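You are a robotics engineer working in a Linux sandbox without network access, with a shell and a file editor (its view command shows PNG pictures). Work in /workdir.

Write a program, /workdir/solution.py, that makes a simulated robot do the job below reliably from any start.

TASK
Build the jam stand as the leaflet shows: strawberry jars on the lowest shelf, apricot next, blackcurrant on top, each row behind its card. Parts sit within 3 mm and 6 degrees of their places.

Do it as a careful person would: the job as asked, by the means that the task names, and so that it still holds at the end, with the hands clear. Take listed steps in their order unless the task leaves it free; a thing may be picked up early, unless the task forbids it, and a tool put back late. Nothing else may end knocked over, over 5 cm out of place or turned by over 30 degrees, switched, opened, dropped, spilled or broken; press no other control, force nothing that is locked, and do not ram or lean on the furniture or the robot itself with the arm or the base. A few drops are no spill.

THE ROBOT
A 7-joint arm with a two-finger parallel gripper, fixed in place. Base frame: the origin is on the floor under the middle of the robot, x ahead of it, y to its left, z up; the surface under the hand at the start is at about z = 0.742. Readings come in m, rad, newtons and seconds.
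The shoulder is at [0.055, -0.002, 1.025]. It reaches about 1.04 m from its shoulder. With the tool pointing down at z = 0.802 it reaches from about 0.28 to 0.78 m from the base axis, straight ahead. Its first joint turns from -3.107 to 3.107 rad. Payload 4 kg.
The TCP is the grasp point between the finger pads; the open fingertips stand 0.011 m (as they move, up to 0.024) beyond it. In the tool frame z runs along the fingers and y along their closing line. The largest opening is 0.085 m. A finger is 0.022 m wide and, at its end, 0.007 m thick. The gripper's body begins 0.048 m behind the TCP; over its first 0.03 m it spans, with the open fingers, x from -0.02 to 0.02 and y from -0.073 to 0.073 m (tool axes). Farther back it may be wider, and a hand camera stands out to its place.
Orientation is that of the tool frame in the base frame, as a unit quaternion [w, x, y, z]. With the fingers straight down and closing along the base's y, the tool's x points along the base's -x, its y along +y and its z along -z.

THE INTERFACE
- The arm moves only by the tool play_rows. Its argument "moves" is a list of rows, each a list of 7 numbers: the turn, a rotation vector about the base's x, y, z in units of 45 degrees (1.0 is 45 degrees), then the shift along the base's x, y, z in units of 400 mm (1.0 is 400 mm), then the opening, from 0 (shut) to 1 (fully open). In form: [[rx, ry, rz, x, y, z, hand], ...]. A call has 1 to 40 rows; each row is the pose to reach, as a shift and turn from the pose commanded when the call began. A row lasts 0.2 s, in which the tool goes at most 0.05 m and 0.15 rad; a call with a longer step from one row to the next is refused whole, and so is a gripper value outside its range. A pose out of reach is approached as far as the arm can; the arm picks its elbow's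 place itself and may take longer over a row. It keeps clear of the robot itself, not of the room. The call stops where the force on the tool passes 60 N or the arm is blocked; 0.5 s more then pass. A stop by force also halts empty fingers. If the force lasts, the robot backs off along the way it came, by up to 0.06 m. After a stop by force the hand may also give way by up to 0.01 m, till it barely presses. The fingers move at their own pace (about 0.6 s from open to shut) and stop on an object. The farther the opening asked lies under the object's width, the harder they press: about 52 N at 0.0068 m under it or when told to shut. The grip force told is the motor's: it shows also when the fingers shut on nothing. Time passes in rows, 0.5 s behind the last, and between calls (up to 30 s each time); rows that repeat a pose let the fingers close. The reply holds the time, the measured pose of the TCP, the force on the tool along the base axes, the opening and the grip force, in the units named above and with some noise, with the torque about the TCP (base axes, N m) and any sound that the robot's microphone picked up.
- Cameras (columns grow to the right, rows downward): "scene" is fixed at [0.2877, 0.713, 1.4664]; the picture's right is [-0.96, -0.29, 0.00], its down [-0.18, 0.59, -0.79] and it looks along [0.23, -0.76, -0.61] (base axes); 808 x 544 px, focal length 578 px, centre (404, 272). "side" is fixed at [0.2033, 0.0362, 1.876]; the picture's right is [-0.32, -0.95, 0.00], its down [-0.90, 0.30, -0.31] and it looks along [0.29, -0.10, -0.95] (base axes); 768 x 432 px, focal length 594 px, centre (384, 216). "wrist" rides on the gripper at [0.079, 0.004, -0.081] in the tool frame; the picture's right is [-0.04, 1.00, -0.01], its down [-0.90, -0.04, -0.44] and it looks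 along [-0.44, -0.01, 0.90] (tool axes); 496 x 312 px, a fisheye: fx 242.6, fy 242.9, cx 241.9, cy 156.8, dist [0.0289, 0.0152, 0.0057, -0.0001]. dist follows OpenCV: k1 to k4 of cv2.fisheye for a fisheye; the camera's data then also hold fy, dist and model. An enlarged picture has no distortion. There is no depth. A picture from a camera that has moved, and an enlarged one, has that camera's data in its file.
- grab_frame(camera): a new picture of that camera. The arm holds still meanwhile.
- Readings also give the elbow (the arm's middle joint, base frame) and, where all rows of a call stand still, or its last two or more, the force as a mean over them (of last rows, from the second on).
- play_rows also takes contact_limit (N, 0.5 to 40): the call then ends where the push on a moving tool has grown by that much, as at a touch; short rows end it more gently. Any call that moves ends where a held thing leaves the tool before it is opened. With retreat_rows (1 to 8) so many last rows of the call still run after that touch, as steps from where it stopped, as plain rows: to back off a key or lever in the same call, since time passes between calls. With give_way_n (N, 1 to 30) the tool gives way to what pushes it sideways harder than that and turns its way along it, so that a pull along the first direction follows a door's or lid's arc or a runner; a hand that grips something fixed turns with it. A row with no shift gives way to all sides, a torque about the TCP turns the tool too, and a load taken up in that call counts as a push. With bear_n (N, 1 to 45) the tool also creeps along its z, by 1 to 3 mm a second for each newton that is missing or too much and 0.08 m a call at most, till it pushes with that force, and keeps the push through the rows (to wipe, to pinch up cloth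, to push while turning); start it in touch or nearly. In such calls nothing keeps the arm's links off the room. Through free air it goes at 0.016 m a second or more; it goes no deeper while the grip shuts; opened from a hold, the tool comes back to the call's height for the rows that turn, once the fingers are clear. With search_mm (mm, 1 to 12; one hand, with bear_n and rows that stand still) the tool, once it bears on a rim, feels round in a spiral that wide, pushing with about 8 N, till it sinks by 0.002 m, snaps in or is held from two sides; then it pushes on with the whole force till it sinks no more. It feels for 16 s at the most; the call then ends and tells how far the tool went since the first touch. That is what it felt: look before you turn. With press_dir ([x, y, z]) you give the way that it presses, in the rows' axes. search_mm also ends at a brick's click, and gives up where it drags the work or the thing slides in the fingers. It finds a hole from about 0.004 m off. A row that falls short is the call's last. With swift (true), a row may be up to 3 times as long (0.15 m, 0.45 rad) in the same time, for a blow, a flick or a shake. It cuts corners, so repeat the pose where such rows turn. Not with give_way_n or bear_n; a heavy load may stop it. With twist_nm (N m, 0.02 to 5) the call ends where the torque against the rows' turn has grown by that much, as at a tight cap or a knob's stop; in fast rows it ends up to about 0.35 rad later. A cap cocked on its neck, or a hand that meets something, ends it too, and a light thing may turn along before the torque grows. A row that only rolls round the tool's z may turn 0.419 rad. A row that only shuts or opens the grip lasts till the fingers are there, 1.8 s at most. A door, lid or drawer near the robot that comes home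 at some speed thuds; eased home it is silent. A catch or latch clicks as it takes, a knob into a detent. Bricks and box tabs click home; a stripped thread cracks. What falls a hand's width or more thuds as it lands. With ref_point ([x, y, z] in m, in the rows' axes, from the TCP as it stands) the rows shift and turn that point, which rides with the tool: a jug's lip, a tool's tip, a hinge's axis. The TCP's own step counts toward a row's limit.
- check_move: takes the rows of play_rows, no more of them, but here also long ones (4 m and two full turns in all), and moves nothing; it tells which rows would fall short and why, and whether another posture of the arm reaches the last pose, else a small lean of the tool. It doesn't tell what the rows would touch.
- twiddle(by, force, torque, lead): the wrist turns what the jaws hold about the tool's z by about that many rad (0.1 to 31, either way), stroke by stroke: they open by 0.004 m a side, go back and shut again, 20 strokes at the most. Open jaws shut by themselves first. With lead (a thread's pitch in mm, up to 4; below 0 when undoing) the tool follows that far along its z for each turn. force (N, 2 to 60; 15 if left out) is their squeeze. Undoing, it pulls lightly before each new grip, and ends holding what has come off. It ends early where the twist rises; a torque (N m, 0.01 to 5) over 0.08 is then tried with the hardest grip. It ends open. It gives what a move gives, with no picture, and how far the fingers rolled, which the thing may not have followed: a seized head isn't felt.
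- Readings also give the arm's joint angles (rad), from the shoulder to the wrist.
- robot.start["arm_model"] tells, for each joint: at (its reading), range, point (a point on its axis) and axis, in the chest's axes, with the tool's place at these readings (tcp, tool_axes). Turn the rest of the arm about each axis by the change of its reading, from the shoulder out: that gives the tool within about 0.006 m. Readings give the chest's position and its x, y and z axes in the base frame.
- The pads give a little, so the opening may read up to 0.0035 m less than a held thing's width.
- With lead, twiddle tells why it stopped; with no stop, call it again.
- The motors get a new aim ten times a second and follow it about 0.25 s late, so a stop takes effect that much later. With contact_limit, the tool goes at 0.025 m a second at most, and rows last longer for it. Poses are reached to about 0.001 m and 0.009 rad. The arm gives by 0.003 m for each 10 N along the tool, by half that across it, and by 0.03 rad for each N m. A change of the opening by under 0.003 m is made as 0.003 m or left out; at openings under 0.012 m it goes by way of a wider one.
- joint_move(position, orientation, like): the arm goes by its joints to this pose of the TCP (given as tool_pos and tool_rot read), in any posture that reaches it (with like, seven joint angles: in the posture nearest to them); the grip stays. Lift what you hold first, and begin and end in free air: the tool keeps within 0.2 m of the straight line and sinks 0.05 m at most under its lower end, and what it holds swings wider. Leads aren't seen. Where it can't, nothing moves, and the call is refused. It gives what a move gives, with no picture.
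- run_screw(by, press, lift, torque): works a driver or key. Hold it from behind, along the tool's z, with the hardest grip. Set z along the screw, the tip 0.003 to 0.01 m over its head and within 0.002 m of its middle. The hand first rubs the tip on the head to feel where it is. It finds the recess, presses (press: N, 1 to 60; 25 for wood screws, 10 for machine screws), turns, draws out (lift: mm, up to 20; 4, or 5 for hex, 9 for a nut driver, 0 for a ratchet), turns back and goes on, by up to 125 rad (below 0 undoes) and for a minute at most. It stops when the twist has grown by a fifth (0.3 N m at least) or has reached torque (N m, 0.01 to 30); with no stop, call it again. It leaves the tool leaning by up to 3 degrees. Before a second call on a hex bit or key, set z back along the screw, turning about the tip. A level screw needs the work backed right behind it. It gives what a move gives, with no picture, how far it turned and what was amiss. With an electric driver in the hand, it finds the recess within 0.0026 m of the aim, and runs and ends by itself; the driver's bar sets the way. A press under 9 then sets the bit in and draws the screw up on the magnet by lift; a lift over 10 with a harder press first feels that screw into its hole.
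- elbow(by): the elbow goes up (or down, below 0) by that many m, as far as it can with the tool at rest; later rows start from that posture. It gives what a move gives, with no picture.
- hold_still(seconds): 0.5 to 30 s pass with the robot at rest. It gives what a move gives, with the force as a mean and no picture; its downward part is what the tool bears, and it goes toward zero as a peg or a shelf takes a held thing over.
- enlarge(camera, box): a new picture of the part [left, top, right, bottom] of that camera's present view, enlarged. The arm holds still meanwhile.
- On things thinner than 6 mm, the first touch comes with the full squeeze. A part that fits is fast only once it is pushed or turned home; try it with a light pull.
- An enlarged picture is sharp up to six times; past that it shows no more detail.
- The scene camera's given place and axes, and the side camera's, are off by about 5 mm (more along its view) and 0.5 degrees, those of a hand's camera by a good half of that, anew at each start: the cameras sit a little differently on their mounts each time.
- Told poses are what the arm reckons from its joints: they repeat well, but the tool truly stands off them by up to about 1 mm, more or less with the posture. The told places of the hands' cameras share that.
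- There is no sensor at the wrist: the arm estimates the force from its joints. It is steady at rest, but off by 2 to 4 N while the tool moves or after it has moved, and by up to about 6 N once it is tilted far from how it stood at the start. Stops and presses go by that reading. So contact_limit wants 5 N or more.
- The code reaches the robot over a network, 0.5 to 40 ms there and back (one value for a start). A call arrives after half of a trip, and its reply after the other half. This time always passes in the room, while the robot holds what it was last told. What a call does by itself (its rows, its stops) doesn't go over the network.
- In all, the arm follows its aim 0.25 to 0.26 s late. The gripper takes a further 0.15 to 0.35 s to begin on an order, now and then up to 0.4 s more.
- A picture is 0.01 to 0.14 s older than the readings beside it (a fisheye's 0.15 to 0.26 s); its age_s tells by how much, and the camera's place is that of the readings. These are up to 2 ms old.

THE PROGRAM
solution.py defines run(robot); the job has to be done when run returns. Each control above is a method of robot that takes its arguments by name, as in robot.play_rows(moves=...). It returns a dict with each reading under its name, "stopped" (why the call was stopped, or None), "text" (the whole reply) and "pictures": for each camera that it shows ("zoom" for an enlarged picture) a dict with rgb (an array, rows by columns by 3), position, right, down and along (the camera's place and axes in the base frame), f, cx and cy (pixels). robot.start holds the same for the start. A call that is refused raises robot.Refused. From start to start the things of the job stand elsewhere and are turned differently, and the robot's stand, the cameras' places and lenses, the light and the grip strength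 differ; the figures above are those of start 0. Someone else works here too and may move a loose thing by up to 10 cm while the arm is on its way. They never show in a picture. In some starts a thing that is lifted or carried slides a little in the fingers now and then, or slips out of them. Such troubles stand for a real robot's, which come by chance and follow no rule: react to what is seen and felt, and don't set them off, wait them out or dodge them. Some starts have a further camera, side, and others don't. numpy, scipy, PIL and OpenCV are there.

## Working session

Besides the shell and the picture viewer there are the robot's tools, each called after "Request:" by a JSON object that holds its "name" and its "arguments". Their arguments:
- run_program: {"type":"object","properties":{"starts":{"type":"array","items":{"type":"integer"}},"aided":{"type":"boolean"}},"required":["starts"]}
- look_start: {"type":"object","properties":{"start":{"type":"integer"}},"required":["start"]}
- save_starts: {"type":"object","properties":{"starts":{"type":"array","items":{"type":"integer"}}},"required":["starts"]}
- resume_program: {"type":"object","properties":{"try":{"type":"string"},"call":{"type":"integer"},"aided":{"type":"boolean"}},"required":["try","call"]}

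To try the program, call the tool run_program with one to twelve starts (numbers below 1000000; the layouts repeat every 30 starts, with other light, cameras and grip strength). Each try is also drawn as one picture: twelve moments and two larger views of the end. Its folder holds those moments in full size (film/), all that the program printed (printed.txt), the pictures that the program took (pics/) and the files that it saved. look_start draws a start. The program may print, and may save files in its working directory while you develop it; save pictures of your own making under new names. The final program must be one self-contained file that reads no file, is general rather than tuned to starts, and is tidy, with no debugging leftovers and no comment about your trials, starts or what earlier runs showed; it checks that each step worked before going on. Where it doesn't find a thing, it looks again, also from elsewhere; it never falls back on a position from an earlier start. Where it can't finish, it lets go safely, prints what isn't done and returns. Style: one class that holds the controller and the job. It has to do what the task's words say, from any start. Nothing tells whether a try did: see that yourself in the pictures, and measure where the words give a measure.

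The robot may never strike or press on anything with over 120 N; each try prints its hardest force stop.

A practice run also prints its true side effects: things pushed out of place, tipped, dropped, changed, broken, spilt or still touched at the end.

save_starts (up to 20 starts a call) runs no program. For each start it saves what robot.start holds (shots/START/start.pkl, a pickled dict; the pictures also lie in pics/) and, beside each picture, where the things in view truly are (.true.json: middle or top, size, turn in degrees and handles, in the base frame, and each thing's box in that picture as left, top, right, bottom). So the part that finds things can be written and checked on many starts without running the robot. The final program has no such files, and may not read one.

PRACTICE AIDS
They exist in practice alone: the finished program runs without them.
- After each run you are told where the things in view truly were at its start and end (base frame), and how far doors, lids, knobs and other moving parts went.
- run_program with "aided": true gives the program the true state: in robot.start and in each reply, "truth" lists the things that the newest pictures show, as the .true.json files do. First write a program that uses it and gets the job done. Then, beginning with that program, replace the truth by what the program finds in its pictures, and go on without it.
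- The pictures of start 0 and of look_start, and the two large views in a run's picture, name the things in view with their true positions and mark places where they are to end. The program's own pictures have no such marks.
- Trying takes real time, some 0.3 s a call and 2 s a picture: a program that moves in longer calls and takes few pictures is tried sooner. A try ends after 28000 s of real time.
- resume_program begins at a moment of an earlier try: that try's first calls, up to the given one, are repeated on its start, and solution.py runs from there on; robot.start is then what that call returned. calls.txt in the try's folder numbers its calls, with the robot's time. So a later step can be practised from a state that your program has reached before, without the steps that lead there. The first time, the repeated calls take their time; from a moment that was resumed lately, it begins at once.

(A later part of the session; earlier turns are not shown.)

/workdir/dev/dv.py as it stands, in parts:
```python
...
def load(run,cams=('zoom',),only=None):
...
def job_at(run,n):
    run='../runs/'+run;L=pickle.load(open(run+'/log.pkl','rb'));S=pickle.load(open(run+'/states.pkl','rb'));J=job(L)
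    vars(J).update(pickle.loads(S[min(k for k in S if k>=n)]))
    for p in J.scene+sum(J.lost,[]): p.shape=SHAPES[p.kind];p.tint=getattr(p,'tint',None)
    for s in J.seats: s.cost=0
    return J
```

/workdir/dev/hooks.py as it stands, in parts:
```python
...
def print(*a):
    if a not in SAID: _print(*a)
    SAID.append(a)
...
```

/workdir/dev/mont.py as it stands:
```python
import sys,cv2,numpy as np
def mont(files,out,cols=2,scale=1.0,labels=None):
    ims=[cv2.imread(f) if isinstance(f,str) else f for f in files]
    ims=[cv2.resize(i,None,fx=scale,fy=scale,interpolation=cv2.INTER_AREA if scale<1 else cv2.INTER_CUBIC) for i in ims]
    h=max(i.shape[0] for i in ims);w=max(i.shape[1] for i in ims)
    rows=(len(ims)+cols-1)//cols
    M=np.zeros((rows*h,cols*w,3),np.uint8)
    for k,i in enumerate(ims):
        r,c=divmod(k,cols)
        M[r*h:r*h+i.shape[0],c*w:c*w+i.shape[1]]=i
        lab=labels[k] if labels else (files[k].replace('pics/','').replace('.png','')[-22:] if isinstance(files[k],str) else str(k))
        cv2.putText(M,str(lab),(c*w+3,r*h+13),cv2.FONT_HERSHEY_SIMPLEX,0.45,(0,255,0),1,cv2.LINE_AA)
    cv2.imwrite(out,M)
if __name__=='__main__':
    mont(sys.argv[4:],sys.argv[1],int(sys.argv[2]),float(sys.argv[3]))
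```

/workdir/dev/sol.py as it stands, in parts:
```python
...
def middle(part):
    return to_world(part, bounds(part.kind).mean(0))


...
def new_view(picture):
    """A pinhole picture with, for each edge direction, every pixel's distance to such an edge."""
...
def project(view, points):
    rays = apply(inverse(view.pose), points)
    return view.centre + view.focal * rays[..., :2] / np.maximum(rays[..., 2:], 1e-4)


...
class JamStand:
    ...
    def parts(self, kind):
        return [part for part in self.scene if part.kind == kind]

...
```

```bash
cd /workdir/dev; cat p4_see.py; cat dv.py; cat dj5.py; cat hooks.py; ls
```

```text
    # ------------------------------------------------------------------------- looking

    def look(self):
        """A picture from the hand at rest; the camera's told place also steadies the tool's pose."""
        self.settle()
        view = new_view(self.robot.enlarge(camera="wrist", box=[92, 0, 404, 312])["pictures"]["zoom"])
        self.brackets.append(difference(np.eye(4), inverse(self.tool) @ view.told))
        self.tool = view.told @ inverse(motion(np.mean(self.brackets, axis=0)))
        if not self.is_at(self.aim, 1.5 * MM):
            self.aim = self.tool
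        view.pose = view.told @ self.mount
        mask_hand(view, self.tool, self.opening)
        return view

    def look_at(self, part, pose):
        """A picture from just over a grasp of the part. A card shows better from the side."""
        if part.kind == "card":
            inward = pose[:3, 1] * np.copysign(1, pose[:3, 1] @ (self.shoulder - pose[:3, 3]))
            offset = middle(part) - pose[:3, 3] + 55 * MM * inward - 30 * MM * pose[:3, 0]
            pose = shift(*offset[:2]) @ pose
        self.grip = FULL_OPENING
        lift = skin(part)[:, 2].max() + 30 * MM - pose[2, 3]
        while lift < 0.2 and self.room(self.above(pose, lift)) < 12 * MM:
            lift += 10 * MM
        self.travel(self.above(pose, lift))
        return self.look()

    def close_ups(self, part):
        """Two pictures of a part from near by, with the camera on either side of it."""
        views, self.grip = [], FULL_OPENING
        for roll in np.array([1.3, -1.3]) * np.copysign(1, self.polar(self.aim)[5]):
            for far, lean in itertools.product(np.arange(0.09, 0.4, 0.03), (0, -0.3, 0.3, -0.6, -0.9)):
                pose = self.from_polar(heading(middle(part) - self.shoulder), 0, 0, 0, lean, roll)
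                pose = shift(*middle(part) - apply(pose, np.array([0.02, 0, far + extent(part)]))) @ pose
                if self.strain(pose) < 0.8 and self.polar(pose)[1] > 0.27 and self.room(pose) > 30 * MM:
                    self.travel(pose)
                    break
            views.append(self.look())
        return views

    def tour(self):
        """Pictures of the whole table: outward from an inner ring, then back along an outer one."""
        camera = self.robot.start["pictures"]["scene"]
        eye, along = np.array(camera["position"]), np.array(camera["along"])
        bearing = heading(eye + along * (self.table - eye[2]) / along[2] - self.shoulder)
        here = self.polar(self.aim)
        way, roll = np.copysign(1, bearing - here[0]), np.copysign(2.6, here[5])
        inner = [(bearing + way * angle, 0.38, 1.08, 0, lean, roll)
                 for angle, lean in ((-0.75, 0), (-0.25, 0.3), (0.25, 0.3), (0.75, 0))]
        outer = [(bearing + way * angle, 0.62, 1.08, 0, -0.4, -way * angle / 2)
                 for angle in (0.7, 0.23, -0.23, -0.7)]
        views, self.grip = [], FULL_OPENING
        for station in inner + outer:
            self.travel(self.from_polar(*station))
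            views.append(self.look())
        return views

    def patterns(self, kind):
        """Ways for a thing to stand on the table at the origin; the rack comes with its contents."""
        top = shift(z=self.table)
        if kind == "leaflet":
            leaning = top @ shift(z=6 * MM) @ turn(-np.pi / 6 * X)
            return [[new_part("easel", top, size), new_part(kind, leaning, size)]
                    for size in (0.92, 0.96, 1.0, 1.04, 1.08)]
        return [[new_part(kind, top, self.size)]
                + [new_part(name, top @ shift(*np.array(at) * MM * self.size), self.size)
                   for name, at in IN_RACK if kind == "rack"]]

    def laid(self, part, quarter_turns):
        """The pose of a part that is turned so and lies on the table at the origin."""
        part = changed(part, pose=turn(np.pi / 2 * quarter_turns))
        return shift(*-middle(part)[:2], self.table - skin(part)[:, 2].min()) @ part.pose

    def guesses(self, patterns, chart):
        """Copies of the patterns at places of the chart, the likeliest first."""
        peaks = [(score, move, pattern) for pattern in patterns for score, move in scan(pattern, chart, 60)]
        for _, move, pattern in sorted(peaks, key=lambda peak: -peak[0]):
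            if pattern[0].kind == "easel" and move[:3, 1] @ (move[:3, 3] - self.shoulder) < 0:
                move = move @ HALF_TURN
            yield [changed(part, pose=move @ part.pose) for part in pattern]

    def find(self, patterns, views, count=1):
        """Adds copies of the patterns to the scene where they fit best, and gives them."""
        chart, found, chosen = new_chart([unexplained(view, self.scene) for view in views]), [], []
        free = (group for group in self.guesses(patterns, chart) if not overlap(group, self.scene))
        for group in itertools.islice(free, count + 2 + 2 * len(patterns)):
            for reach in (50 * MM, 7 * MM) if group[0].kind == "easel" else (7 * MM,):
                align(group, chart.views, self.scene, level_frame(group[0]), reach, 0.06)
            refine(group, views, self.scene, level_frame(group[0]), LEVEL)
            found.append((agreement(group, views, self.scene), group))
        for score, group in sorted(found, key=lambda entry: -entry[0]):
            if len(chosen) < count and score > 0.55 and not overlap(group, self.scene):
                chosen.append(group)
                self.scene += group
        say('find', patterns[0][0].kind, len(chosen), np.sort([f[0] for f in found])[::-1])  # DEV
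        return chosen

    def search(self, part, views, places, reach):
        """Ways in which the part may now lie round the places, the likeliest first."""
        whole, views = views, [unexplained(view, self.scene) for view in views]
        chart = new_chart(views, np.min(places, 0) - reach, np.max(places, 0) + reach, self.backdrop)
        poses = [part.pose, *(self.goal(seat) for seat in self.open_seats()[:3] if seat.kind == part.kind
                              and all(support.part for support in seat.supports))]
        for heights, count in (([0], 5), (np.arange(12, 121, 12) * MM, 9)):
            patterns = [[changed(part, pose=shift(z=height) @ self.laid(part, face))]
                        for face in [0 * X, *FACES[part.kind]] for height in heights]
            likely = itertools.islice(self.guesses(patterns, chart), 200)
            tinted = (guess.pose for guess, in likely if shows_tint(guess, views, self.scene))
            poses += itertools.islice(tinted, count)
        found = []
        for pose in poses:
            level, loose = changed(part, pose=pose), changed(part, pose=pose)
            level.pose, = track([level], views, self.scene, level_frame(level), LEVEL)[1]
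            tumble(loose, views, self.scene)
            for guess, handicap in ((level, 0), (loose, 0.06)):
                self.orient(guess, views)
                proof = max((matches([guess], shown, self.scene) - chance - handicap).sum()
                            for shown, chance in ((views, self.chance(guess)), (whole, 0.74)))
                if proof > 0 and self.can_rest(guess) and shows_tint(guess, views, self.scene):
                    found.append((proof, guess))
        found.sort(key=lambda entry: -entry[0])
        say('search', part.kind, len(views), *[(round(agreement([g], views, self.scene), 2), round(s), (middle(g) * 1000).round().tolist(), g.pose[2, :3].round(2).tolist()) for s, g in found[:2]])  # DEV
        return [guess for _, guess in found]

    def chance(self, part):
        """The agreement that proves nothing: with edges that any place shows or that were always there."""
        return max(agreement([part], self.backdrop, []) + 0.15, 0.33)

    def can_rest(self, part):
        """Whether the part would lie within reach, on the table or on other parts, and not in them."""
        height = skin(part)[:, 2].min() - self.table
        others = without(self.scene, self.parts("leaflet"))
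        borne = height < 4 * MM or any(distance(other, skin(part)) < 5 * MM for other in others)
        near = 0.2 < np.hypot(*(middle(part) - self.shoulder)[:2]) < 0.9
        return near and borne and height > -4 * MM and not overlap([part], self.scene)

    def find_again(self, part, views):
        """Looks for a part from afar, and then closely at the likeliest places. True if it is found."""
        tried, reach = [], min(0.1 + 0.1 * part.misses, 0.6)
        for guess in [*self.search(part, views, [middle(part), self.mishap], reach), part]:
            if (len(tried) < 3 or guess is part) and all(distance(old, skin(guess)) > 0 for old in tried):
                tried.append(guess)
                near = self.close_ups(guess)
                for found in self.search(guess, near, skin(guess), 40 * MM)[:1]:
                    if agreement([found], near, self.scene) > self.chance(found) + 0.2:
                        self.tell_apart(part, np.median(tints(found, near, self.scene), axis=0))
                        part.pose = found.pose
                        self.scene.append(part)
                        return True
        return False

    def tell_apart(self, part, tint):
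        """Of the lost parts of its kind, a found one is that with the nearest hue."""
        twins = [other for other, *_ in self.lost if other.kind == part.kind]
        if all(twin.tint is not None for twin in twins):
            twin = min(twins, key=lambda other: abs(hue(other.tint) - hue(tint)))
            twin.tint, part.tint = part.tint, twin.tint

    def orient(self, part, views):
        """Settles what edges leave open: which end is a part's top, and the spin of a round one."""
        flipped = changed(part, pose=part.pose @ shift(z=bounds(part.kind)[1, 2] * part.size) @ DOWN)
        if part.kind in PALE:
            patch = block_edges(np.array(PALE[part.kind]), 2 * MM)[:, 0]
            part.pose = max(part, flipped, key=lambda guess: 5 * guess.pose[2, 2] + colours(
                to_world(guess, patch), views, [guess, *self.scene]).mean(0).min()).pose
        elif part.kind == "post" and part.pose[:3, 2] @ (self.shoulder + Z - middle(part)) < 0:
            part.pose = flipped.pose
        if part.kind in ROUND:
            part.pose = part.pose @ turn(heading(part.pose[2]) * Z)

    def adjust(self, groups, views):
        self.mount = calibrate(groups, views)
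        self.table, self.size = groups[0][0].pose[2, 3], groups[0][0].size
        say('adjust', len(views), self.table, self.size, difference(np.eye(4), self.mount) * 1000)  # DEV

    def find_base(self, views):
        """Finds the base, and with it the kit's size, the table's height and the camera's mount."""
        patterns = [[new_part("base", shift(z=self.table), size)] for size in (0.91, 0.96, 1.01, 1.06, 1.11)]
        (base,), good = next(self.guesses(patterns, new_chart(views))), []
        for view in views:
            ray = middle(base) - view.pose[:3, 3]
            guesses = [changed(base, pose=shift(*ray * k / 50) @ base.pose) for k in range(-4, 5)]
            for guess in guesses:
                align([guess], [view], [], level_frame(guess), 16 * MM, 0.05)
            best = max(guesses, key=lambda guess: agreement([guess], [view], []))
            refine([best], [view], [], level_frame(best), [5 * MM] * 3 + [0.01] * 3)
            say('  base view', agreement([best], [view], []), len(seen_edges(view, [best], [])[0]), difference(base.pose, best.pose) * 1000)  # DEV
            if agreement([best], [view], []) > 0.6 and len(seen_edges(view, [best], [])[0]) > 150:
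                view.pose = base.pose @ inverse(best.pose) @ view.pose
                good.append(view)
        if len(good) < 2:
            raise Trouble("the base was not found")
        self.adjust([[base]], good)
        for view in without(views, good):
            view.pose = view.told @ self.mount
        return base

    def parts(self, kind):
        return [part for part in self.scene if part.kind == kind]

    def register(self, view):
        """Corrects a fixed camera's place by the known parts."""
        copies = [changed(part) for part in self.scene]
        align(copies, [view], [], level_frame(copies[0]), 36 * MM, 0.03)
        for _ in range(2):
            refine(copies, [view], [], view.pose, [8 * MM] * 3 + [0.01] * 3)
        view.pose = self.scene[0].pose @ inverse(copies[0].pose) @ view.pose
        say('scene camera', agreement(self.scene, [view], []), difference(view.told, view.pose) * 1000)  # DEV
        return view

    def discover(self, views):
        """Finds every part of the kit, the rack and the leaflet for the first time."""
        self.scene = [self.find_base(views)]
        groups = [self.scene[:1]]
        for kind, count in KIT.items():
            groups += self.find(self.patterns(kind), views, count)
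            if kind in ("shelf", "jar"):
                self.adjust(groups, views)
        overview = self.register(new_view(self.robot.start["pictures"]["scene"]))
        self.spots = [shift(*(middle(a) + middle(b))[:2] / 2) @ turn(heading(a.pose[:3, 0]) * Z)
                      for (a, *_), (b, *_) in itertools.product(groups, repeat=2)]
        self.find(self.patterns("leaflet"), [*views, overview])
        for kind, count in KIT.items():
            self.lost += [[changed(part, pose=self.spots[0] @ part.pose, misses=5)
                           for part in self.patterns(kind)[0]] for _ in range(count - len(self.parts(kind)))]
        self.backdrop = [unexplained(view, self.scene) for view in views if not self.lost]
        self.lay_out_seats()

    def confirm(self, views):
        """Checks that everything is in its place, more strictly after a failed step. The rest is lost."""
        stand, racked = self.stand(), self.parts("rack")
        racked += [part for part in without(self.scene, racked)
                   if racked and upright(part.pose) and distance(racked[0], part.pose[None, :3, 3]) < 0]
        for group in (stand, racked):
            if group and not self.locate(group, views):
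                self.scene = without(self.scene, group)
                if not self.follow(group, views):
                    self.scene += group
        for seat in self.seats[:0:-1]:
            if seat.part and not any(other.part and support is seat
                                     for other in self.seats for support in other.supports):
                pose = seat.part.pose
                if self.is_seated(seat.part, seat, views):
                    seat.part.pose = pose
                elif not self.is_seated(seat.part, seat, self.close_ups(seat.part)):
                    seat.part = None
        for part in without(self.scene, self.stand()):
            if part.kind in FACES and not self.locate([part], views, 0.6 + 0.09 * part.attempts):
                self.lost.append([part])
        self.scene = without(self.scene, sum(self.lost, []))

    def follow(self, group, views):
        """Looks for parts that have been moved over the table together. True if they are found."""
        back = shift(*-middle(group[0])[:2])
        for copies in self.find([[changed(part, pose=back @ part.pose) for part in group]], views):
            move_parts(group, copies[0].pose @ inverse(group[0].pose))
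            self.scene = without(self.scene, copies) + group
            return True
        return False

    def survey(self, views):
        """Brings what is known of every part up to date."""
        if self.seats:
            self.confirm(views)
        else:
            self.discover(views)
        for group in sorted(self.lost, key=lambda group: -extent(group[0])):
            group[0].misses += 1
            if self.follow(group, views) if group[1:] else self.find_again(group[0], views):
                self.lost = without(self.lost, [group])
        if self.lost:
            raise Trouble(f"a {self.lost[0][0].kind} was not found")
        for part in self.scene:
            if part.tint is None:
                part.tint = np.median(tints(part, views, self.scene), axis=0)
        for kind in ("jar", "card"):
            parts = sorted(self.parts(kind), key=lambda part: hue(part.tint))
            say(kind, 'hues', np.array([hue(part.tint) for part in parts]))  # DEV
            for rank, part in enumerate(parts):
                part.flavour = FLAVOURS[3 * rank // len(parts) - 1]
        for seat in self.open_seats():
            if all(support.part for support in seat.supports):
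                seat.part = next((part for part in self.spares(seat) if self.sits(part, seat)), None)

    def locate(self, parts, views, least=0.45):
        """Fits parts that stand together to the views. True if they are about where they were."""
        score, poses = track(parts, views, self.scene, level_frame(parts[0]), LEVEL)
        say('  locate', parts[0].kind, len(parts), round(score, 2), difference(parts[0].pose, poses[0])[[0, 1, 5]] * 1000)  # DEV
        if score > least:
            for part, pose in zip(parts, poses):
                step = difference(part.pose, pose)
                if part.kind in ROUND:
                    step[3:] = swing(part.pose[:3, 2], pose[:3, 2])
                part.pose = nudged(part.pose, step)
        return score > least

    def is_seated(self, part, seat, views):
        part.pose = self.goal(seat)
        return self.locate([part], views) and self.sits(part, seat)

    def gauge(self, view, sag):
        """Measures whether the load has slid between the pads; a touch may have told how far down."""
        felt, freedom = sag is not None, np.ones(6)
        part = changed(self.load.part, pose=shift(z=-(sag or 0)) @ self.tool @ self.load.held)
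        if part.kind == "post":
            # Its foot mirrors what lies behind it, so only its height shows.
            part, freedom = new_part("post's top", part.pose, part.size), np.eye(6)[2]
        views = [changed(view, free=inside(view.rgb))]
        fingers = changed(hand(self.tool, 0), shape=hand_shape(self.opening)[:-3])
        scene = [fingers, *without(self.scene, [self.load.part])]
        pads = shift(*apply(self.tool, PAD * Z)) @ turn(heading(self.tool[:3, 1]) * Z)
        still, low = changed(part), changed(part)
        refine([still], views, scene, pads, [0.4 * MM] * 3 + [0.005] * 3)
        drops = np.outer([0] if felt else range(8, 70, 2), [0, 0, -MM, 0, 0, 0])
        try_steps([low], views, scene, pads, drops, 2 * MM)
        best = max(agreement([still], views, scene) + (0.005 if felt else 0.05), 0.5)
        was, rest = part.pose, agreement([still], views, scene)  # DEV
        steps = MM * np.array(list(itertools.product(
            [0], range(-3, 4), [0] if felt else range(-8, 3), range(-80, 81, 16), [0], [0])))
        doubt = MM * np.array([0.2, 1, 0.5 if felt else 2, 25, 4, 4])
        for start, reach, handicap in ((still, 0.3, 0.003), (still, 1, 0.01), (low, 1, 0.08)):
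            slid = changed(start)
            try_steps([slid], views, scene, pads, steps * reach * freedom, 1.2 * MM)
            refine([slid], views, scene, pads, doubt * freedom)
            score = agreement([slid], views, scene) - handicap
            if score > best:
                best, part.pose = score, slid.pose
        say('  gauge', round(rest, 2), round(best if part.pose is not was else rest, 2), difference(self.load.held, inverse(self.tool) @ part.pose) * 1000)  # DEV
        self.load.part.pose, self.load.held = part.pose, inverse(self.tool) @ part.pose
from sol import *
import sol,pickle,glob,json,time,sys
from mont import mont
np.set_printoptions(precision=3,suppress=True,linewidth=170)
def tool_of(r):
    w,x,y,z=r['tool_rot'];return motion(np.r_[r['tool_pos'],Rotation.from_quat([x,y,z,w]).as_rotvec()])
def load(run,cams=('zoom',),only=None):
    L=pickle.load(open(run+'/log.pkl','rb'));V=[];F={c:iter(sorted(glob.glob(f'{run}/pics/*_{c}.png'),key=lambda f:int(f.split('/')[-1].split('_')[0]))) for c in cams}
    for i,(n,kw,r) in enumerate(L):
        if 'tool_pos' in r: last=r
        for c,p in r['pictures'].items():
            if c in cams: f=next(F[c])
            if c in cams and (only is None or i in only):
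                p=dict(p,rgb=cv2.imread(f)[:,:,::-1]);v=new_view(p);v.tool=tool_of(last);v.opening=last['grip_width'];v.n=i
                if kw.get('camera')=='wrist': mask_hand(v,v.tool,v.opening)
                V.append(v)
    for c,p in L[0][2]['pictures'].items():
        f=glob.glob(f'{run}/pics/000_{c}.png')
        if f: p['rgb']=cv2.imread(f[0])[:,:,::-1]
    return V,L
KIND={'jam stand base':'base','stepped side':'side','sign post':'post','jar shelf':'shelf','flavour card':'card'}
def truth(s):
    T=json.load(open(f'../shots/{s%30}/pics/000_scene.true.json'))['things'];sc=[t for t in T if 'base' in t['name']][0]['size'][0]/.25
    return [new_part(KIND.get(t['name'],'jar'),shift(*t['centre'][:2],t['foot_top_z'][0])@turn(np.radians(t['yaw'])*Z),sc) for t in T]
def draw(v,parts,scene=None,k=1.5):
    im=v.rgb[:,:,::-1].copy();im[v.free==0]=im[v.free==0]//2+np.uint8([60,0,0]);im=cv2.resize(im,None,fx=k,fy=k,interpolation=cv2.INTER_CUBIC)
    P,D=seen_edges(v,parts,scene or parts);m=edge_match(v,P,D,MM)
    for q,mm in zip(project(v,P),m): cv2.circle(im,tuple(int(a) for a in((q+.5)*k-.5)*8),7,(0,255,0) if mm>.5 else (0,0,255),-1,cv2.LINE_AA,3)
    return im
def job(L): return JamStand(SimpleNamespace(start=L[0][2]))
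def job_at(run,n):
    run='../runs/'+run;L=pickle.load(open(run+'/log.pkl','rb'));S=pickle.load(open(run+'/states.pkl','rb'));J=job(L)
    vars(J).update(pickle.loads(S[min(k for k in S if k>=n)]))
    for p in J.scene+sum(J.lost,[]): p.shape=SHAPES[p.kind];p.tint=getattr(p,'tint',None)
    for s in J.seats: s.cost=0
    return J
from dv import *
sol.say=lambda *a:None
J=job_at('025_start106',47)
F=sorted(glob.glob('../runs/024_start106/pics/*_zoom.png'),key=lambda f:int(f.split('/')[-1].split('_')[0]))[-8:]
V=[new_view(dict(json.load(open(f[:-3]+'json')),rgb=cv2.imread(f)[:,:,::-1])) for f in F]
for v in V: v.pose=v.told@J.mount
for s in J.open_seats()[:-1]:
    s.part=J.spares(s)[0];s.part.pose=J.goal(s)
p,=J.parts('sign');sc=J.scene;J.scene=without(sc,[p]);g=J.search(p,V,[middle(p)],.15)[0];J.scene=sc
print(middle(p),middle(g),g.pose[2,:3],'r',np.hypot(*(middle(g)-J.shoulder)[:2]),[(o.kind,round(1000*distance(o,skin(g)))) for o in J.scene if o.kind in('leaflet','easel')])
p.pose=g.pose;p.misses=1
pickle.dump({k:x for k,x in vars(J).items() if k not in('robot','backdrop')},open('s106.pkl','wb'))
for h in holds(p,without(J.scene,[p])):
    t=p.pose@h.grasp
    if J.strain(t)<1.3: print(round(h.pads[0]*1000),t[:3,2].round(2),'%.2f %.2f'%(J.strain(t),J.strain(shift(z=.03)@t)),'%.0f'%(1000*clearance(t,h.width,without(J.scene,[p]))),len(J.stances(p,p.pose,h,h.pads)),len(J.stances(p,J.goal(J.seats[-1]),h,0*Z)))
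print(J.plan(p,p.pose,J.seats[-1:]).cost)


# ======================= development recorder (not part of the final program)
import pickle, traceback, time as _time
class Rec:
    def __init__(s, robot):
        s._r = robot; s.start = robot.start; s.Refused = robot.Refused; s.log = []; s.lines = []; s.states = {}; s.n = 0; s.t = 0; s._add('start', {}, robot.start)
    def _add(s, name, kw, r):
        q = dict(r); q['pictures'] = {c: {**p, 'rgb': None} for c, p in r['pictures'].items()}
        s.t = r.get('time', s.t); s.truth = r.get('truth')
        s.log.append((name, kw, q))
    def __getattr__(s, name):
        def call(**kw):
            r = getattr(s._r, name)(**kw); s.n += 1; s._add(name, kw, r); return r
        return call
_look = JamStand.look
def look(self, *a, **k):
    v = _look(self, *a, **k)
    REC.states[REC.n] = pickle.dumps({k: x for k, x in vars(self).items() if k not in ('robot', 'views', 'backdrop')})
    return v
JamStand.look = look
_run = run
_print = print; SAID = []
def print(*a):
    if a not in SAID: _print(*a)
    SAID.append(a)
def run(robot):
    global REC
    REC = Rec(robot); t0 = _time.time()
    try: _run(REC)
    except Exception: print(traceback.format_exc()[-500:])
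    pickle.dump(REC.log, open('log.pkl', 'wb')); pickle.dump(REC.states, open('states.pkl', 'wb'))
    open('trace.txt', 'w').write('\n'.join(REC.lines) + '\n')
    print('real %.0f cpu %.0f' % (_time.time() - t0, _time.process_time()))
a.png
a0.png
a1.png
a12.png
a19.png
a2.png
a21.png
a3.png
a4.png
a6.png
b.png
b19.png
b3.png
b6.png
build.py
c.png
ct.py
dj.py
dj2.py
dj3.py
dj4.py
dj5.py
drop.py
drop2.py
drop3.py
dv.py
e1.py
e2.py
ed.py
explore_base.py
fin.py
fin2.py
final_a.py
final_b.py
g2.py
geofit.py
gset.pkl
gset.py
gt.py
gt2.py
gt3.py
gv.py
hooks.py
ht.py
ims.pkl
job_survey.py
lint.py
mc.py
mc1.py
mc2.py
mont.py
o1.txt
o2.txt
old1
old2
old3
old4
ot.py
p1_geometry.py
p2_vision.py
p3_motion.py
p4_see.py
p5_job.py
rep.py
rep2.py
rep3.py
s106.pkl
sd.py
sol.py
st.py
st2.py
st3.py
st4.py
state0.pkl
state1.pkl
state19.pkl
state2.pkl
state3.pkl
state4.pkl
state6.pkl
sv.py
t1.py
t2.py
t3.py
t4.py
t5.py
t6.py
t7.py
t8.py
t9.py
tg.sh
tr.py
tt.py
vis0.py
zv.py
```

```bash
cd /workdir/dev; export OMP_NUM_THREADS=1 OPENBLAS_NUM_THREADS=1; cat drop3.py; cat build.py; grep -n "^\S* *jar\|TROUBLE" ../runs/026_start56/trace.txt | head -20; head -5 ../runs/026_start56/trace.txt; ls ../runs/028_start116/pics/*zoom.png | wc -l; sed -n 1,3p ../runs/028_start116/calls.txt; wc -l ../runs/028_start116/calls.txt; cat mc2.py
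```

```text
# ======================= development: big cants, and a wrong idea of the post's pitch
_st, _lift = JamStand.stances, JamStand.lift
TIPPED = set()
def stances(self, part, pose, hold, pivot, cants):
    if pose is part.pose and part.kind not in TIPPED and (part.kind == 'sign' or part.kind == 'shelf' and len(self.stand()) == 5):
        cants = np.radians([18, -18] if part.kind == 'sign' else [10, -10]) if cants is CANTS else []
    return _st(self, part, pose, hold, pivot, cants)
def lift(self):
    if self.load.part.kind == 'sign' or len(self.stand()) == 5: TIPPED.add(self.load.part.kind)
    _lift(self)
    if self.load.part.kind == 'post':
        a = np.random.default_rng(REC.n).uniform(0.03, 0.09) * (-1) ** len(self.stand()); say('DROP pitch', a)
        self.load.held = shift(z=PAD) @ turn(a * Y) @ shift(z=-PAD) @ self.load.held
JamStand.stances, JamStand.lift = stances, lift
JamStand.ROUNDS = 8
import sys,os
os.chdir(os.path.dirname(os.path.abspath(__file__)))
s=''.join(open(f).read() for f in ['p1_geometry.py','p2_vision.py','p3_motion.py','p4_see.py','p5_job.py'])
SAY='''

np.set_printoptions(precision=2, suppress=True, linewidth=170)
REC = None
def say(*a):
    t = ' '.join(str(round(float(x), 4) if isinstance(x, (float, np.floating)) else x) for x in a)
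    if REC is None: print(t)
    else: REC.lines.append('[%d %.0fs] %s' % (REC.n, REC.t, t))
'''
open('sol.py','w').write(s+SAY)
if not sys.argv[1:]:
    open('../solution.py','w').write(''.join(l for l in s.splitlines(True) if not l.rstrip().endswith('# DEV')))
elif sys.argv[1:]!=['lib']:
    open('../solution.py','w').write(s+SAY+''.join(open(f).read() for f in sys.argv[1:]))
50:[71 128s] TROUBLE the shelf is no longer where it was
194:[243 428s] TROUBLE the shelf did not go into its place
248:[326 575s] TROUBLE the jar is not in the hand as it should be
512:[719 1254s] TROUBLE the post did not go into its place
[24 29s]   base view 0.7627 192 [ 10.02   8.59 -19.58  -0.84  -0.17  33.31]
[24 29s]   base view 0.8741 280 [  1.83   9.96 -13.91   0.39   1.82  32.  ]
[24 29s]   base view 0.8692 95 [  8.38  21.65 -28.32   5.8   -6.18  33.49]
[24 29s]   base view 0.0 0 [-16.2  -37.25  32.19   0.     0.     0.  ]
[24 29s]   base view 0.0 0 [ 11.34 -35.34  33.98   0.     0.     0.  ]
200
1 1.2 s play_rows
2 8.9 s joint_move
3 13.8 s play_rows
737 ../runs/028_start116/calls.txt
# moved upright parts
from dv import *
sol.say=lambda *a:None
rng=np.random.default_rng(1)
for kind in sys.argv[1:]:
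    res=[];t0=time.time()
    for run in ['011_start0','011_start1','012_start2','013_start3','013_start4','013_start5','013_start6','013_start7','012_start8','013_start9','016_start16','016_start18','016_start22','016_start26','020_start41','020_start43','020_start45','021_start51']:
        ns=[int(l.split()[0][1:]) for l in open(f'../runs/{run}/trace.txt') if f'] {kind} ' in l and ' seat cost' in l]
        if not ns: continue
        J=job_at(run,ns[-1]+1);seat=J.open_seats()[0];p=J.spares(seat)[0];p.misses=1;others=without(J.scene,[p]);c=middle(p);P=p.pose;b=heading(c-J.shoulder)
        while 1:
            a=b+rng.normal()*.6;q=c+rng.uniform(.05,.1)*np.array([np.cos(a),np.sin(a),0]);p.pose=shift(*q)@turn(rng.normal()*.3*Z)@shift(*-c)@P
            if min(min(distance(o,skin(p)),distance(p,skin(o))) for o in others)>10*MM: break
        r=np.hypot(*(q-J.shoulder)[:2]);pl=J.plan(p,p.pose,[seat])
        res.append('%.2f:'%r+('X' if pl.cost==np.inf else '%.0f'%np.degrees(np.arccos(pl.pick.lean[2,2]*.99999))))
    print(kind,'%.0fs'%(time.time()-t0),*res,flush=True)
```

```bash
cd /workdir/dev; sed -n 1,291p p1_geometry.py
```

```text
"""Builds the jam stand: sides, shelves, jars, cards, posts and sign, in the leaflet's order.

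Every part is a small model of boxes and cylinders. The models are matched to the edges in the
hand camera's pictures, which gives the parts' places, the kit's size, the table's height and
the camera's true mount. The same models keep the hand clear of everything. Each part is
measured again in the hand, set in by feel, and looked at once more when the hand has let go.

Poses are 4 x 4 matrices in metres. Shapes are drawn in millimetres for a base 250 mm wide.
"""
import contextlib
import functools
import itertools
from types import SimpleNamespace

import cv2
import numpy as np
from scipy import ndimage
from scipy.spatial.transform import Rotation

MM = 0.001
X, Y, Z = np.eye(3)
FULL_OPENING = 85 * MM


# ---------------------------------------------------------------------------------- poses

def shift(x=0.0, y=0.0, z=0.0):
    pose = np.eye(4)
    pose[:3, 3] = x, y, z
    return pose


def turn(rotvec):
    pose = np.eye(4)
    pose[:3, :3] = cv2.Rodrigues(np.asarray(rotvec, float))[0]
    return pose


def motion(step):
    """The pose for three shifts followed by a rotation vector."""
    return shift(*step[:3]) @ turn(step[3:])


def inverse(pose):
    result = np.eye(4)
    result[:3, :3] = pose[:3, :3].T
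    result[:3, 3] = -pose[:3, 3] @ pose[:3, :3]
    return result


def difference(start, end):
    """Shift and rotation vector from one pose to another, in their common axes."""
    spin = Rotation.from_matrix(end[:3, :3] @ start[:3, :3].T).as_rotvec()
    return np.r_[end[:3, 3] - start[:3, 3], spin]


def nudged(pose, step):
    """The pose shifted, and turned about its own origin, in the outer axes."""
    result = turn(step[3:]) @ pose
    result[:3, 3] = pose[:3, 3] + step[:3]
    return result


def apply(pose, points):
    return points @ pose[:3, :3].T + pose[:3, 3]


def unit(vectors):
    return vectors / (np.linalg.norm(vectors, axis=-1, keepdims=True) + 1e-12)


def wrap(angle):
    return (angle + np.pi) % (2 * np.pi) - np.pi


def heading(vector):
    return np.arctan2(vector[1], vector[0])


def swing(start, end):
    """The least rotation vector that takes one direction to another."""
    axis = np.cross(start, end)
    return unit(axis) * np.arctan2(np.linalg.norm(axis), start @ end)


DOWN = turn(np.pi * Y)
HALF_TURN = turn(np.pi * Z)


# --------------------------------------------------------------------------------- shapes
# A shape has one row per block: round?, fill, middle, half sizes.
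# The fill is 1 for a solid, -1 for a hollow and 2 for glass, whose edges do not show.

def box(x0, x1, y0, y1, z0, z1, fill=1):
    low, high = np.array([x0, y0, z0]) * MM, np.array([x1, y1, z1]) * MM
    return np.r_[0, fill, (low + high) / 2, abs(high - low) / 2]


def rod(x, y, radius, z0, z1, fill=1):
    return np.r_[1, box(x - radius, x + radius, y - radius, y + radius, z0, z1, fill)[1:]]


IN_RACK = [("post", (-95, 0, 5)), ("post", (-45, 0, 5)),
           ("card", (44, 22, 11)), ("card", (12, -22, 11)), ("card", (76, -22, 11))]
SHAPES = {
    "base": [box(-125, 125, -110, 110, 0, 18), box(-125, 125, 86, 110, 18, 32),
             *(box(x - 8.15, x + 8.15, -98.85, 82.85, 8, 18, -1) for x in (-103, 103)),
             *(rod(x, 98, 6.5, 8, 32, -1) for x in (-70, 70))],
    "side": [*(box(-7.35, 7.35, 60 * i - 90, 60 * i - 30, 0, 30 + 28 * i) for i in range(3)),
             *(rod(0, 60 * i - 60, 4, 30 + 28 * i, 41 + 28 * i) for i in range(3))],
    "shelf": [box(-118, 118, -29.1, 29.1, 0, 14), box(-28.7, 28.7, -25.1, -19.9, 4, 14, -1),
              *(rod(x, 0, 4.7, 0, 14, -1) for x in (-103, 103)),
              *(rod(x, 5.5, 21, 5, 14, -1) for x in (-62, 0, 62))],
    "jar": [rod(0, 0, 18.6, 0, 30, 2), rod(0, 0, 19.8, 5.5, 19), rod(0, 0, 19.3, 30, 39.6)],
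    "card": [box(-27.9, 27.9, -1.95, 1.95, 0, 28)],
    "post": [rod(0, 0, 6, 0, 170)],
    "post's top": [rod(0, 0, 5, 169.3, 170)],
    "sign": [box(-95, 95, -10.8, 10.8, 0, 42), *(rod(x, 0, 6.7, 0, 20, -1) for x in (-70, 70))],
    "rack": [box(-112.4, 112.4, -34, 34, 0, 22),
             *(rod(x, y, 6.7, z, 22, -1) if kind == "post" else
               box(x - 28.7, x + 28.7, y - 2.6, y + 2.6, z, 22, -1) for kind, (x, y, z) in IN_RACK)],
    "leaflet": [box(-210, 210, 0, 2, 0, 300)],
    "easel": [box(-210, 210, 0, 150, 0, 3)],
}
SHAPES = {kind: np.array(blocks) for kind, blocks in SHAPES.items()}


def fingertip(opening):
    """How far the fingertips stand beyond the TCP; the fingers swing on 57.5 mm links."""
    return np.sqrt(0.0575 ** 2 - (opening / 2 - 0.0057) ** 2) - 0.0332


@functools.cache
def hand_shape(opening):
    """Pads, finger links, body, camera and wrist in the tool frame."""
    half, tip = opening / 2 / MM, fingertip(opening) / MM
    finger = np.array([box(-11, 11, half, half + 7.5, tip - 38, tip),
                       box(-8, 8, half + 7.5, half + 14.3, tip - 38, tip - 6),
                       box(-19.5, 19.5, half + 1, half + 14, tip - 52, tip - 38),
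                       box(-14, 14, half + 14, half + 33, tip - 60, tip - 43),
                       box(-19.5, 19.5, half / 2 + 4, 70, -85, tip - 56)])
    return np.array([*finger, *(finger * [1, 1, 1, -1, 1, 1, 1, 1]),
                     box(-20, 20, -43, 43, -78, -48), rod(0, 0, 48, -340, -78),
                     box(62, 112, -24, 28, -120, -68), box(-62, 62, -24, 28, -135, -85)])


SHAPES["hand"] = hand_shape(FULL_OPENING)


def new_part(kind, pose, size):
    return SimpleNamespace(kind=kind, shape=SHAPES[kind], pose=pose, size=size,
                           tint=None, flavour=None, misses=0, attempts=0)


def changed(record, **changes):
    return SimpleNamespace(**{**vars(record), **changes})


def without(items, others):
    return [item for item in items if all(item is not other for other in others)]


def to_local(part, points):
    return apply(inverse(part.pose), points) / part.size


def to_world(part, points):
    return apply(part.pose, np.asarray(points) * part.size)


def block_distances(shape, points):
    """Signed distances of points (rows) from the blocks (columns) of a shape."""
    offset = abs(points[:, None] - shape[:, 2:5])
    rods = shape[:, 0] > 0
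    offset[:, rods, 0] = np.hypot(offset[:, rods, 0], offset[:, rods, 1])
    offset[:, rods, 1] = 0
    excess = offset - shape[:, 5:]
    return np.linalg.norm(np.maximum(excess, 0), axis=2) + np.minimum(excess.max(2), 0)


def material_between(shape, points, eye):
    """How much of the shape lies on the line from each point to the eye."""
    length = np.linalg.norm(eye - points, axis=1, keepdims=True)
    start = (points[:, None] - shape[:, 2:5]) / shape[:, 5:]
    way = ((eye - points) / length)[:, None] / shape[:, 5:] + 1e-9
    ends = np.stack([(-1 - start) / way, (1 - start) / way])
    enter, leave = ends.min(0).max(2), ends.max(0).min(2)
    a, b, c = ((p * q)[..., :2].sum(2) for p, q in ((way, way), (way, start), (start, start)))
    root = np.sqrt(np.maximum(b * b - a * (c - 1), 0))
    rods = shape[:, 0] > 0
    enter = np.where(rods, np.maximum(enter, (-b - root) / a), enter)
    leave = np.where(rods, np.minimum(leave, (-b + root) / a), leave)
    return np.maximum(np.minimum(leave, length) - np.maximum(enter, 0), 0) @ shape[:, 1]


def block_edges(shape, step):
    """Samples on all edges of all blocks: point, direction and two ways across it."""
    samples = []
    for is_rod, _, *rest in shape:
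        middle, half = np.reshape(rest, (2, 3))
        if is_rod:
            count = max(10, int(2 * np.pi * half[0] / step))
            for angle, end in itertools.product(np.arange(count) * 2 * np.pi / count, (-Z, Z)):
                out = np.cos(angle) * X + np.sin(angle) * Y
                samples.append([middle + half * (out + end), np.cross(Z, out), out, Z])
        else:
            for a, b, c in ((X, Y, Z), (Y, Z, X), (Z, X, Y)):
                count = int(2 * half @ a / step) + 1
                for t, u, v in itertools.product((2 * np.arange(count) + 1) / count - 1, (-b, b), (-c, c)):
                    samples.append([middle + half * (t * a + u + v), a, b, c])
    return np.array(samples)


@functools.cache
def wireframe(kind):
    """Points and directions on a shape's true edges, and on its rods' axes with their radii."""
    shape = SHAPES[kind]
    step = np.clip(shape[:, 5:].max() / 20, 2 * MM, 8 * MM)
    points, directions, first, second = block_edges(shape[shape[:, 1] < 2], step).swapaxes(0, 1)
    filled = sum((block_distances(shape, points + a * first + b * second) < 0) @ shape[:, 1] > 0
                 for a, b in itertools.product((-0.6 * MM, 0.6 * MM), repeat=2))
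    rows = np.c_[points, directions, np.zeros(len(points))][filled % 2 == 1].tolist()
    for _, _, x, y, z, radius, _, half in shape[(shape[:, :2] == 1).all(1)]:
        rows += [[x, y, height, *Z, hand * radius] for hand in (-1, 1)
                 for height in np.arange(z - half + step / 2, z + half, step)]
    return np.hsplit(np.array(rows), [3, 6])


def outline(part, eye):
    """Points and directions of a part's edges, with its rods' flanks as the eye sees them."""
    points, directions, radii = wireframe(part.kind)
    towards = (to_local(part, eye) - points) * [1, 1, 0]
    near = np.minimum(abs(radii) / (np.linalg.norm(towards, axis=1, keepdims=True) + 1e-9), 1)
    towards = unit(towards)
    flank = abs(radii) * near * towards + radii * np.sqrt(1 - near ** 2) * np.cross(Z, towards)
    return to_world(part, points + flank), directions @ part.pose[:3, :3].T


@functools.cache
def skeleton(kind):
    """Points that span the whole of a shape."""
    shape = SHAPES[kind]
    return np.r_[wireframe(kind)[0], block_edges(shape[shape[:, 1] > 0], 10 * MM)[:, 0]]


def skin(part):
    return to_world(part, skeleton(part.kind))


@functools.cache
def bounds(kind):
    return np.percentile(skeleton(kind), (0, 100), axis=0)


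def middle(part):
    return to_world(part, bounds(part.kind).mean(0))


def extent(part):
    """The radius of a ball round the part."""
    return np.linalg.norm(part.size * np.ptp(bounds(part.kind), axis=0)) / 2


def unhidden(points, eye, parts):
    """Which points the eye sees past the parts."""
    clear = np.ones(len(points), bool)
    rays = unit(points - eye)
    for part in parts:
        offset = middle(part) - eye
        near = clear & (offset @ offset - (rays @ offset) ** 2 < extent(part) ** 2)
        if near.any():
            depth = material_between(part.shape, to_local(part, points[near]), to_local(part, eye))
            clear[near] = depth < 0.6 * MM
    return clear


def distance(part, points):
    """The least distance of the points from the part, with its hollows taken as filled."""
    solid = part.shape[part.shape[:, 1] > 0]
    return part.size * block_distances(solid, to_local(part, points)).min(initial=np.inf)


def overlap(parts, others):
    """Whether any of the parts reaches deep into the material of any of the others."""
    for pair in itertools.product(parts, others):
        if np.linalg.norm(middle(pair[0]) - middle(pair[1])) < extent(pair[0]) + extent(pair[1]):
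            for a, b in (pair, pair[::-1]):
                gaps, solid = block_distances(a.shape, to_local(a, skin(b))), a.shape[:, 1] > 0
                if ((gaps[:, solid] < -3 * MM).any(1) & (gaps[:, ~solid] > 3 * MM).all(1)).any():
                    return True
    return False
```

```bash
cd /workdir/dev; export OMP_NUM_THREADS=1 OPENBLAS_NUM_THREADS=1; grep " seat cost" ../runs/026_start56/trace.txt | cut -c1-60 | sed -n 6,14p; cat > dj6.py <<'E'
from dv import *
sol.say=lambda *a:None
ns=[int(l.split()[0][1:]) for l in open('../runs/016_start26/trace.txt') if '] jar ' in l and ' seat cost' in l]
J=job_at('016_start26',ns[2]+1)
F=sorted(glob.glob('../runs/028_start116/pics/*_zoom.png'),key=lambda f:int(f.split('/')[-1].split('_')[0]))
mk=lambda f:new_view(dict(json.load(open(f[:-3]+'json')),rgb=cv2.imread(f)[:,:,::-1]))
c3=np.array([.529,.117,.755]);ims=[];lab=[]
for i,f in enumerate(F[:110]):
    v=mk(f);d=(c3-v.pose[:3,3])@v.pose[:3,2];c=project(v,c3)
    if i>35 and d>0 and np.linalg.norm(c3-v.pose[:3,3])<.3 and 0<c[0]<v.rgb.shape[1] and 0<c[1]<v.rgb.shape[0]:
        k=128/(v.focal*.1/d);ims.append(cv2.warpAffine(v.rgb[:,:,::-1].copy(),np.array([[k,0,128-k*c[0]],[0,k,128-k*c[1]]]),(256,256),flags=cv2.INTER_CUBIC));lab.append(str(i)+' '+f.split('/')[-1][:4])
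mont(ims[:15],'a.png',5,1,lab)
print(J.table,J.size,[(p.flavour,middle(p)) for p in J.parts('jar')])
E
python3 dj6.py
```

```text
[277 476s] shelf None seat cost 1.21 [ 0.    0.   14.91] pit
[297 522s] shelf None seat cost 3.72 [-14.91   0.    14.91] 
[317 554s] jar strawberry seat cost 3.04 [ 0.    0.   30.81]
[354 612s] jar strawberry seat cost 3.0 [ 0.    0.   30.81] 
[374 662s] jar strawberry seat cost 7.6 [ 0.    0.   36.77] 
[394 704s] jar strawberry seat cost 0.62 [ 0.    0.   30.81]
[414 736s] jar apricot seat cost 3.0 [ 0.    0.   30.81] pit
[434 774s] jar apricot seat cost 9.38 [ 0.    0.   36.77] pi
[454 820s] jar apricot seat cost 0.81 [ 0.    0.   30.81] pi
0.732584017821103 0.9934437904647296 [('strawberry', array([0.532, 0.553, 0.795])), ('blackcurrant', array([0.538, 0.162, 0.752])), ('strawberry', array([0.474, 0.11 , 0.752])), ('strawberry', array([0.58 , 0.59 , 0.795])), ('blackcurrant', array([0.466, 0.251, 0.752])), ('blackcurrant', array([0.41 , 0.221, 0.752])), ('apricot', array([0.52 , 0.06 , 0.752])), ('apricot', array([0.623, 0.177, 0.752])), ('apricot', array([0.519, 0.298, 0.752]))]
```

View /workdir/dev/a.png

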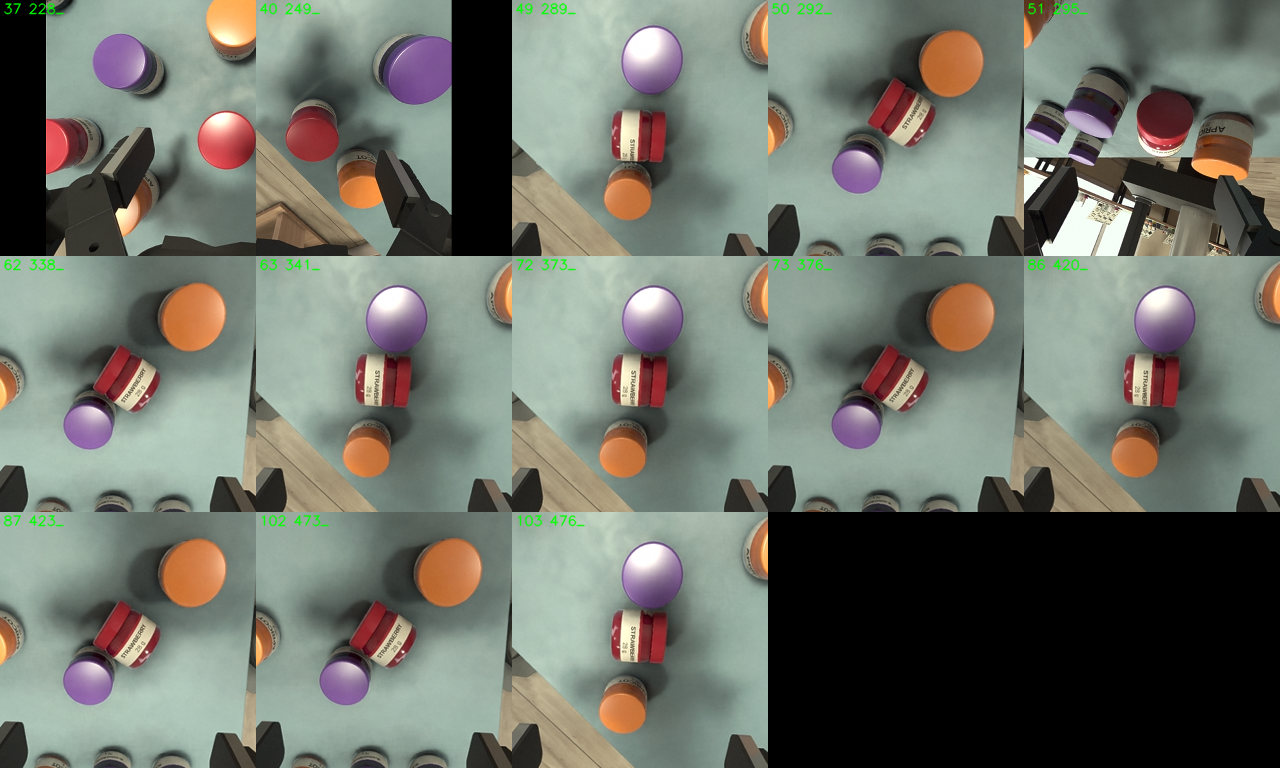

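```bash
cd /workdir/dev; cat mc.py; cat ed.py; cat drop.py; nproc
```

```text
# Monte Carlo: lay a part down near its origin and let the planner try to seat it
from dv import *
import re
sol.say=lambda *a:None
rng=np.random.default_rng(int(sys.argv[1]))
for kind in sys.argv[2:]:
    res=[];t0=time.time()
    for run in ['011_start0','011_start1','012_start2','013_start3','013_start4','013_start5','013_start6','013_start7','012_start8','013_start9']:
        ns=[int(l.split()[0][1:]) for l in open(f'../runs/{run}/trace.txt') if f'] {kind} ' in l and ' seat cost' in l]
        for rep in range(2):
            J=job_at(run,ns[rng.integers(len(ns))]+1);seat=J.open_seats()[0];p=J.spares(seat)[0];p.misses=1;others=without(J.scene,[p]);c=middle(p)
            while 1:
                q=c[:2]+rng.normal(size=2)*.06;p.pose=shift(*q)@turn(rng.uniform(0,7)*Z)@J.laid(p,FACES[kind][rng.integers(len(FACES[kind]))])
                if min(min(distance(o,skin(p)),distance(p,skin(o))) for o in others)>MM and np.hypot(*(q-J.shoulder[:2]))>.25: break
            if kind in ROUND: p.pose=p.pose@turn(heading(p.pose[2])*Z)
            st='';r=np.hypot(*(q-J.shoulder[:2]));gap=min(distance(o,skin(p)) for o in others)
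            for k in range(7):
                try: pl=J.choose()
                except Trouble: st+='X(r%.2f g%d)'%(r,gap*1000);break
                pl.part.pose=J.goal(pl.seat);pl.seat.part=pl.part
                if pl.part is not p: st+='o'
                elif pl.seat.supports: st+='S';break
                else: st+='u' if upright(p.pose) else 'l'
            res.append(st)
    print(kind,'%.0fs'%(time.time()-t0),*res,flush=True)
def sub(f,*pairs):
    s=open(f).read()
    for a,b in zip(pairs[::2],pairs[1::2]):
        assert s.count(a)==1,(f,s.count(a),a)
        s=s.replace(a,b)
    open(f,'w').write(s)
def between(f,a,b,new):
    s=open(f).read();i=s.index(a);j=s.index(b,i+1) if b else len(s)
    open(f,'w').write(s[:i]+new+s[j:])

# ======================= development: drop parts on purpose
COUNTS = {'side': 2, 'shelf': 3, 'jar': 9, 'card': 3, 'post': 2, 'sign': 1}
NDROP = 3
def dice(self):
    global RNG, TODO, SLIDE
    if 'RNG' not in globals():
        RNG = np.random.default_rng(int(abs(sum(self.robot.start['pictures']['scene']['position'])) * 1e6))
        TODO = {k: int(RNG.integers(COUNTS[k])) for k in RNG.permutation(list(COUNTS))[:NDROP]}
        SLIDE = {k: int(RNG.integers(2)) for k in ('side', 'post') if k not in TODO}
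def due(self, table):
    k = self.load.part.kind
    return table.get(k) == sum(p.kind == k for p in self.stand()) and table.pop(k) >= 0
_travel, _lift = JamStand.travel, JamStand.lift
def lift(self):
    dice(self)
    if due(self, SLIDE):
        g = self.grip; d = RNG.uniform(15, 32); self.set_grip(self.opening + 0.005)
        say('DROP slide', self.load.part.kind, round(d)); a = self.aim
        self.slide(shift(z=d * MM) @ self.aim); self.set_grip(g)
    return _lift(self)
def travel(self, pose):
    dice(self)
    if self.load and self.load.seat.supports and due(self, TODO):
        rows = self.route(pose); f = RNG.uniform(0, 0.8) ** 2
        self.play(rows[:max(1, int(len(rows) * f))]); g = self.grip; self.check_load()
        say('DROP', self.load.part.kind, round(f, 2), self.tool[:3, 3] * 1000)
        self.grip = min(g + 0.016, 0.085); self.play(rows[max(1, int(len(rows) * f)):][:3]); self.set_grip(g)
    return _travel(self, pose)
JamStand.travel, JamStand.lift = travel, lift
2
```

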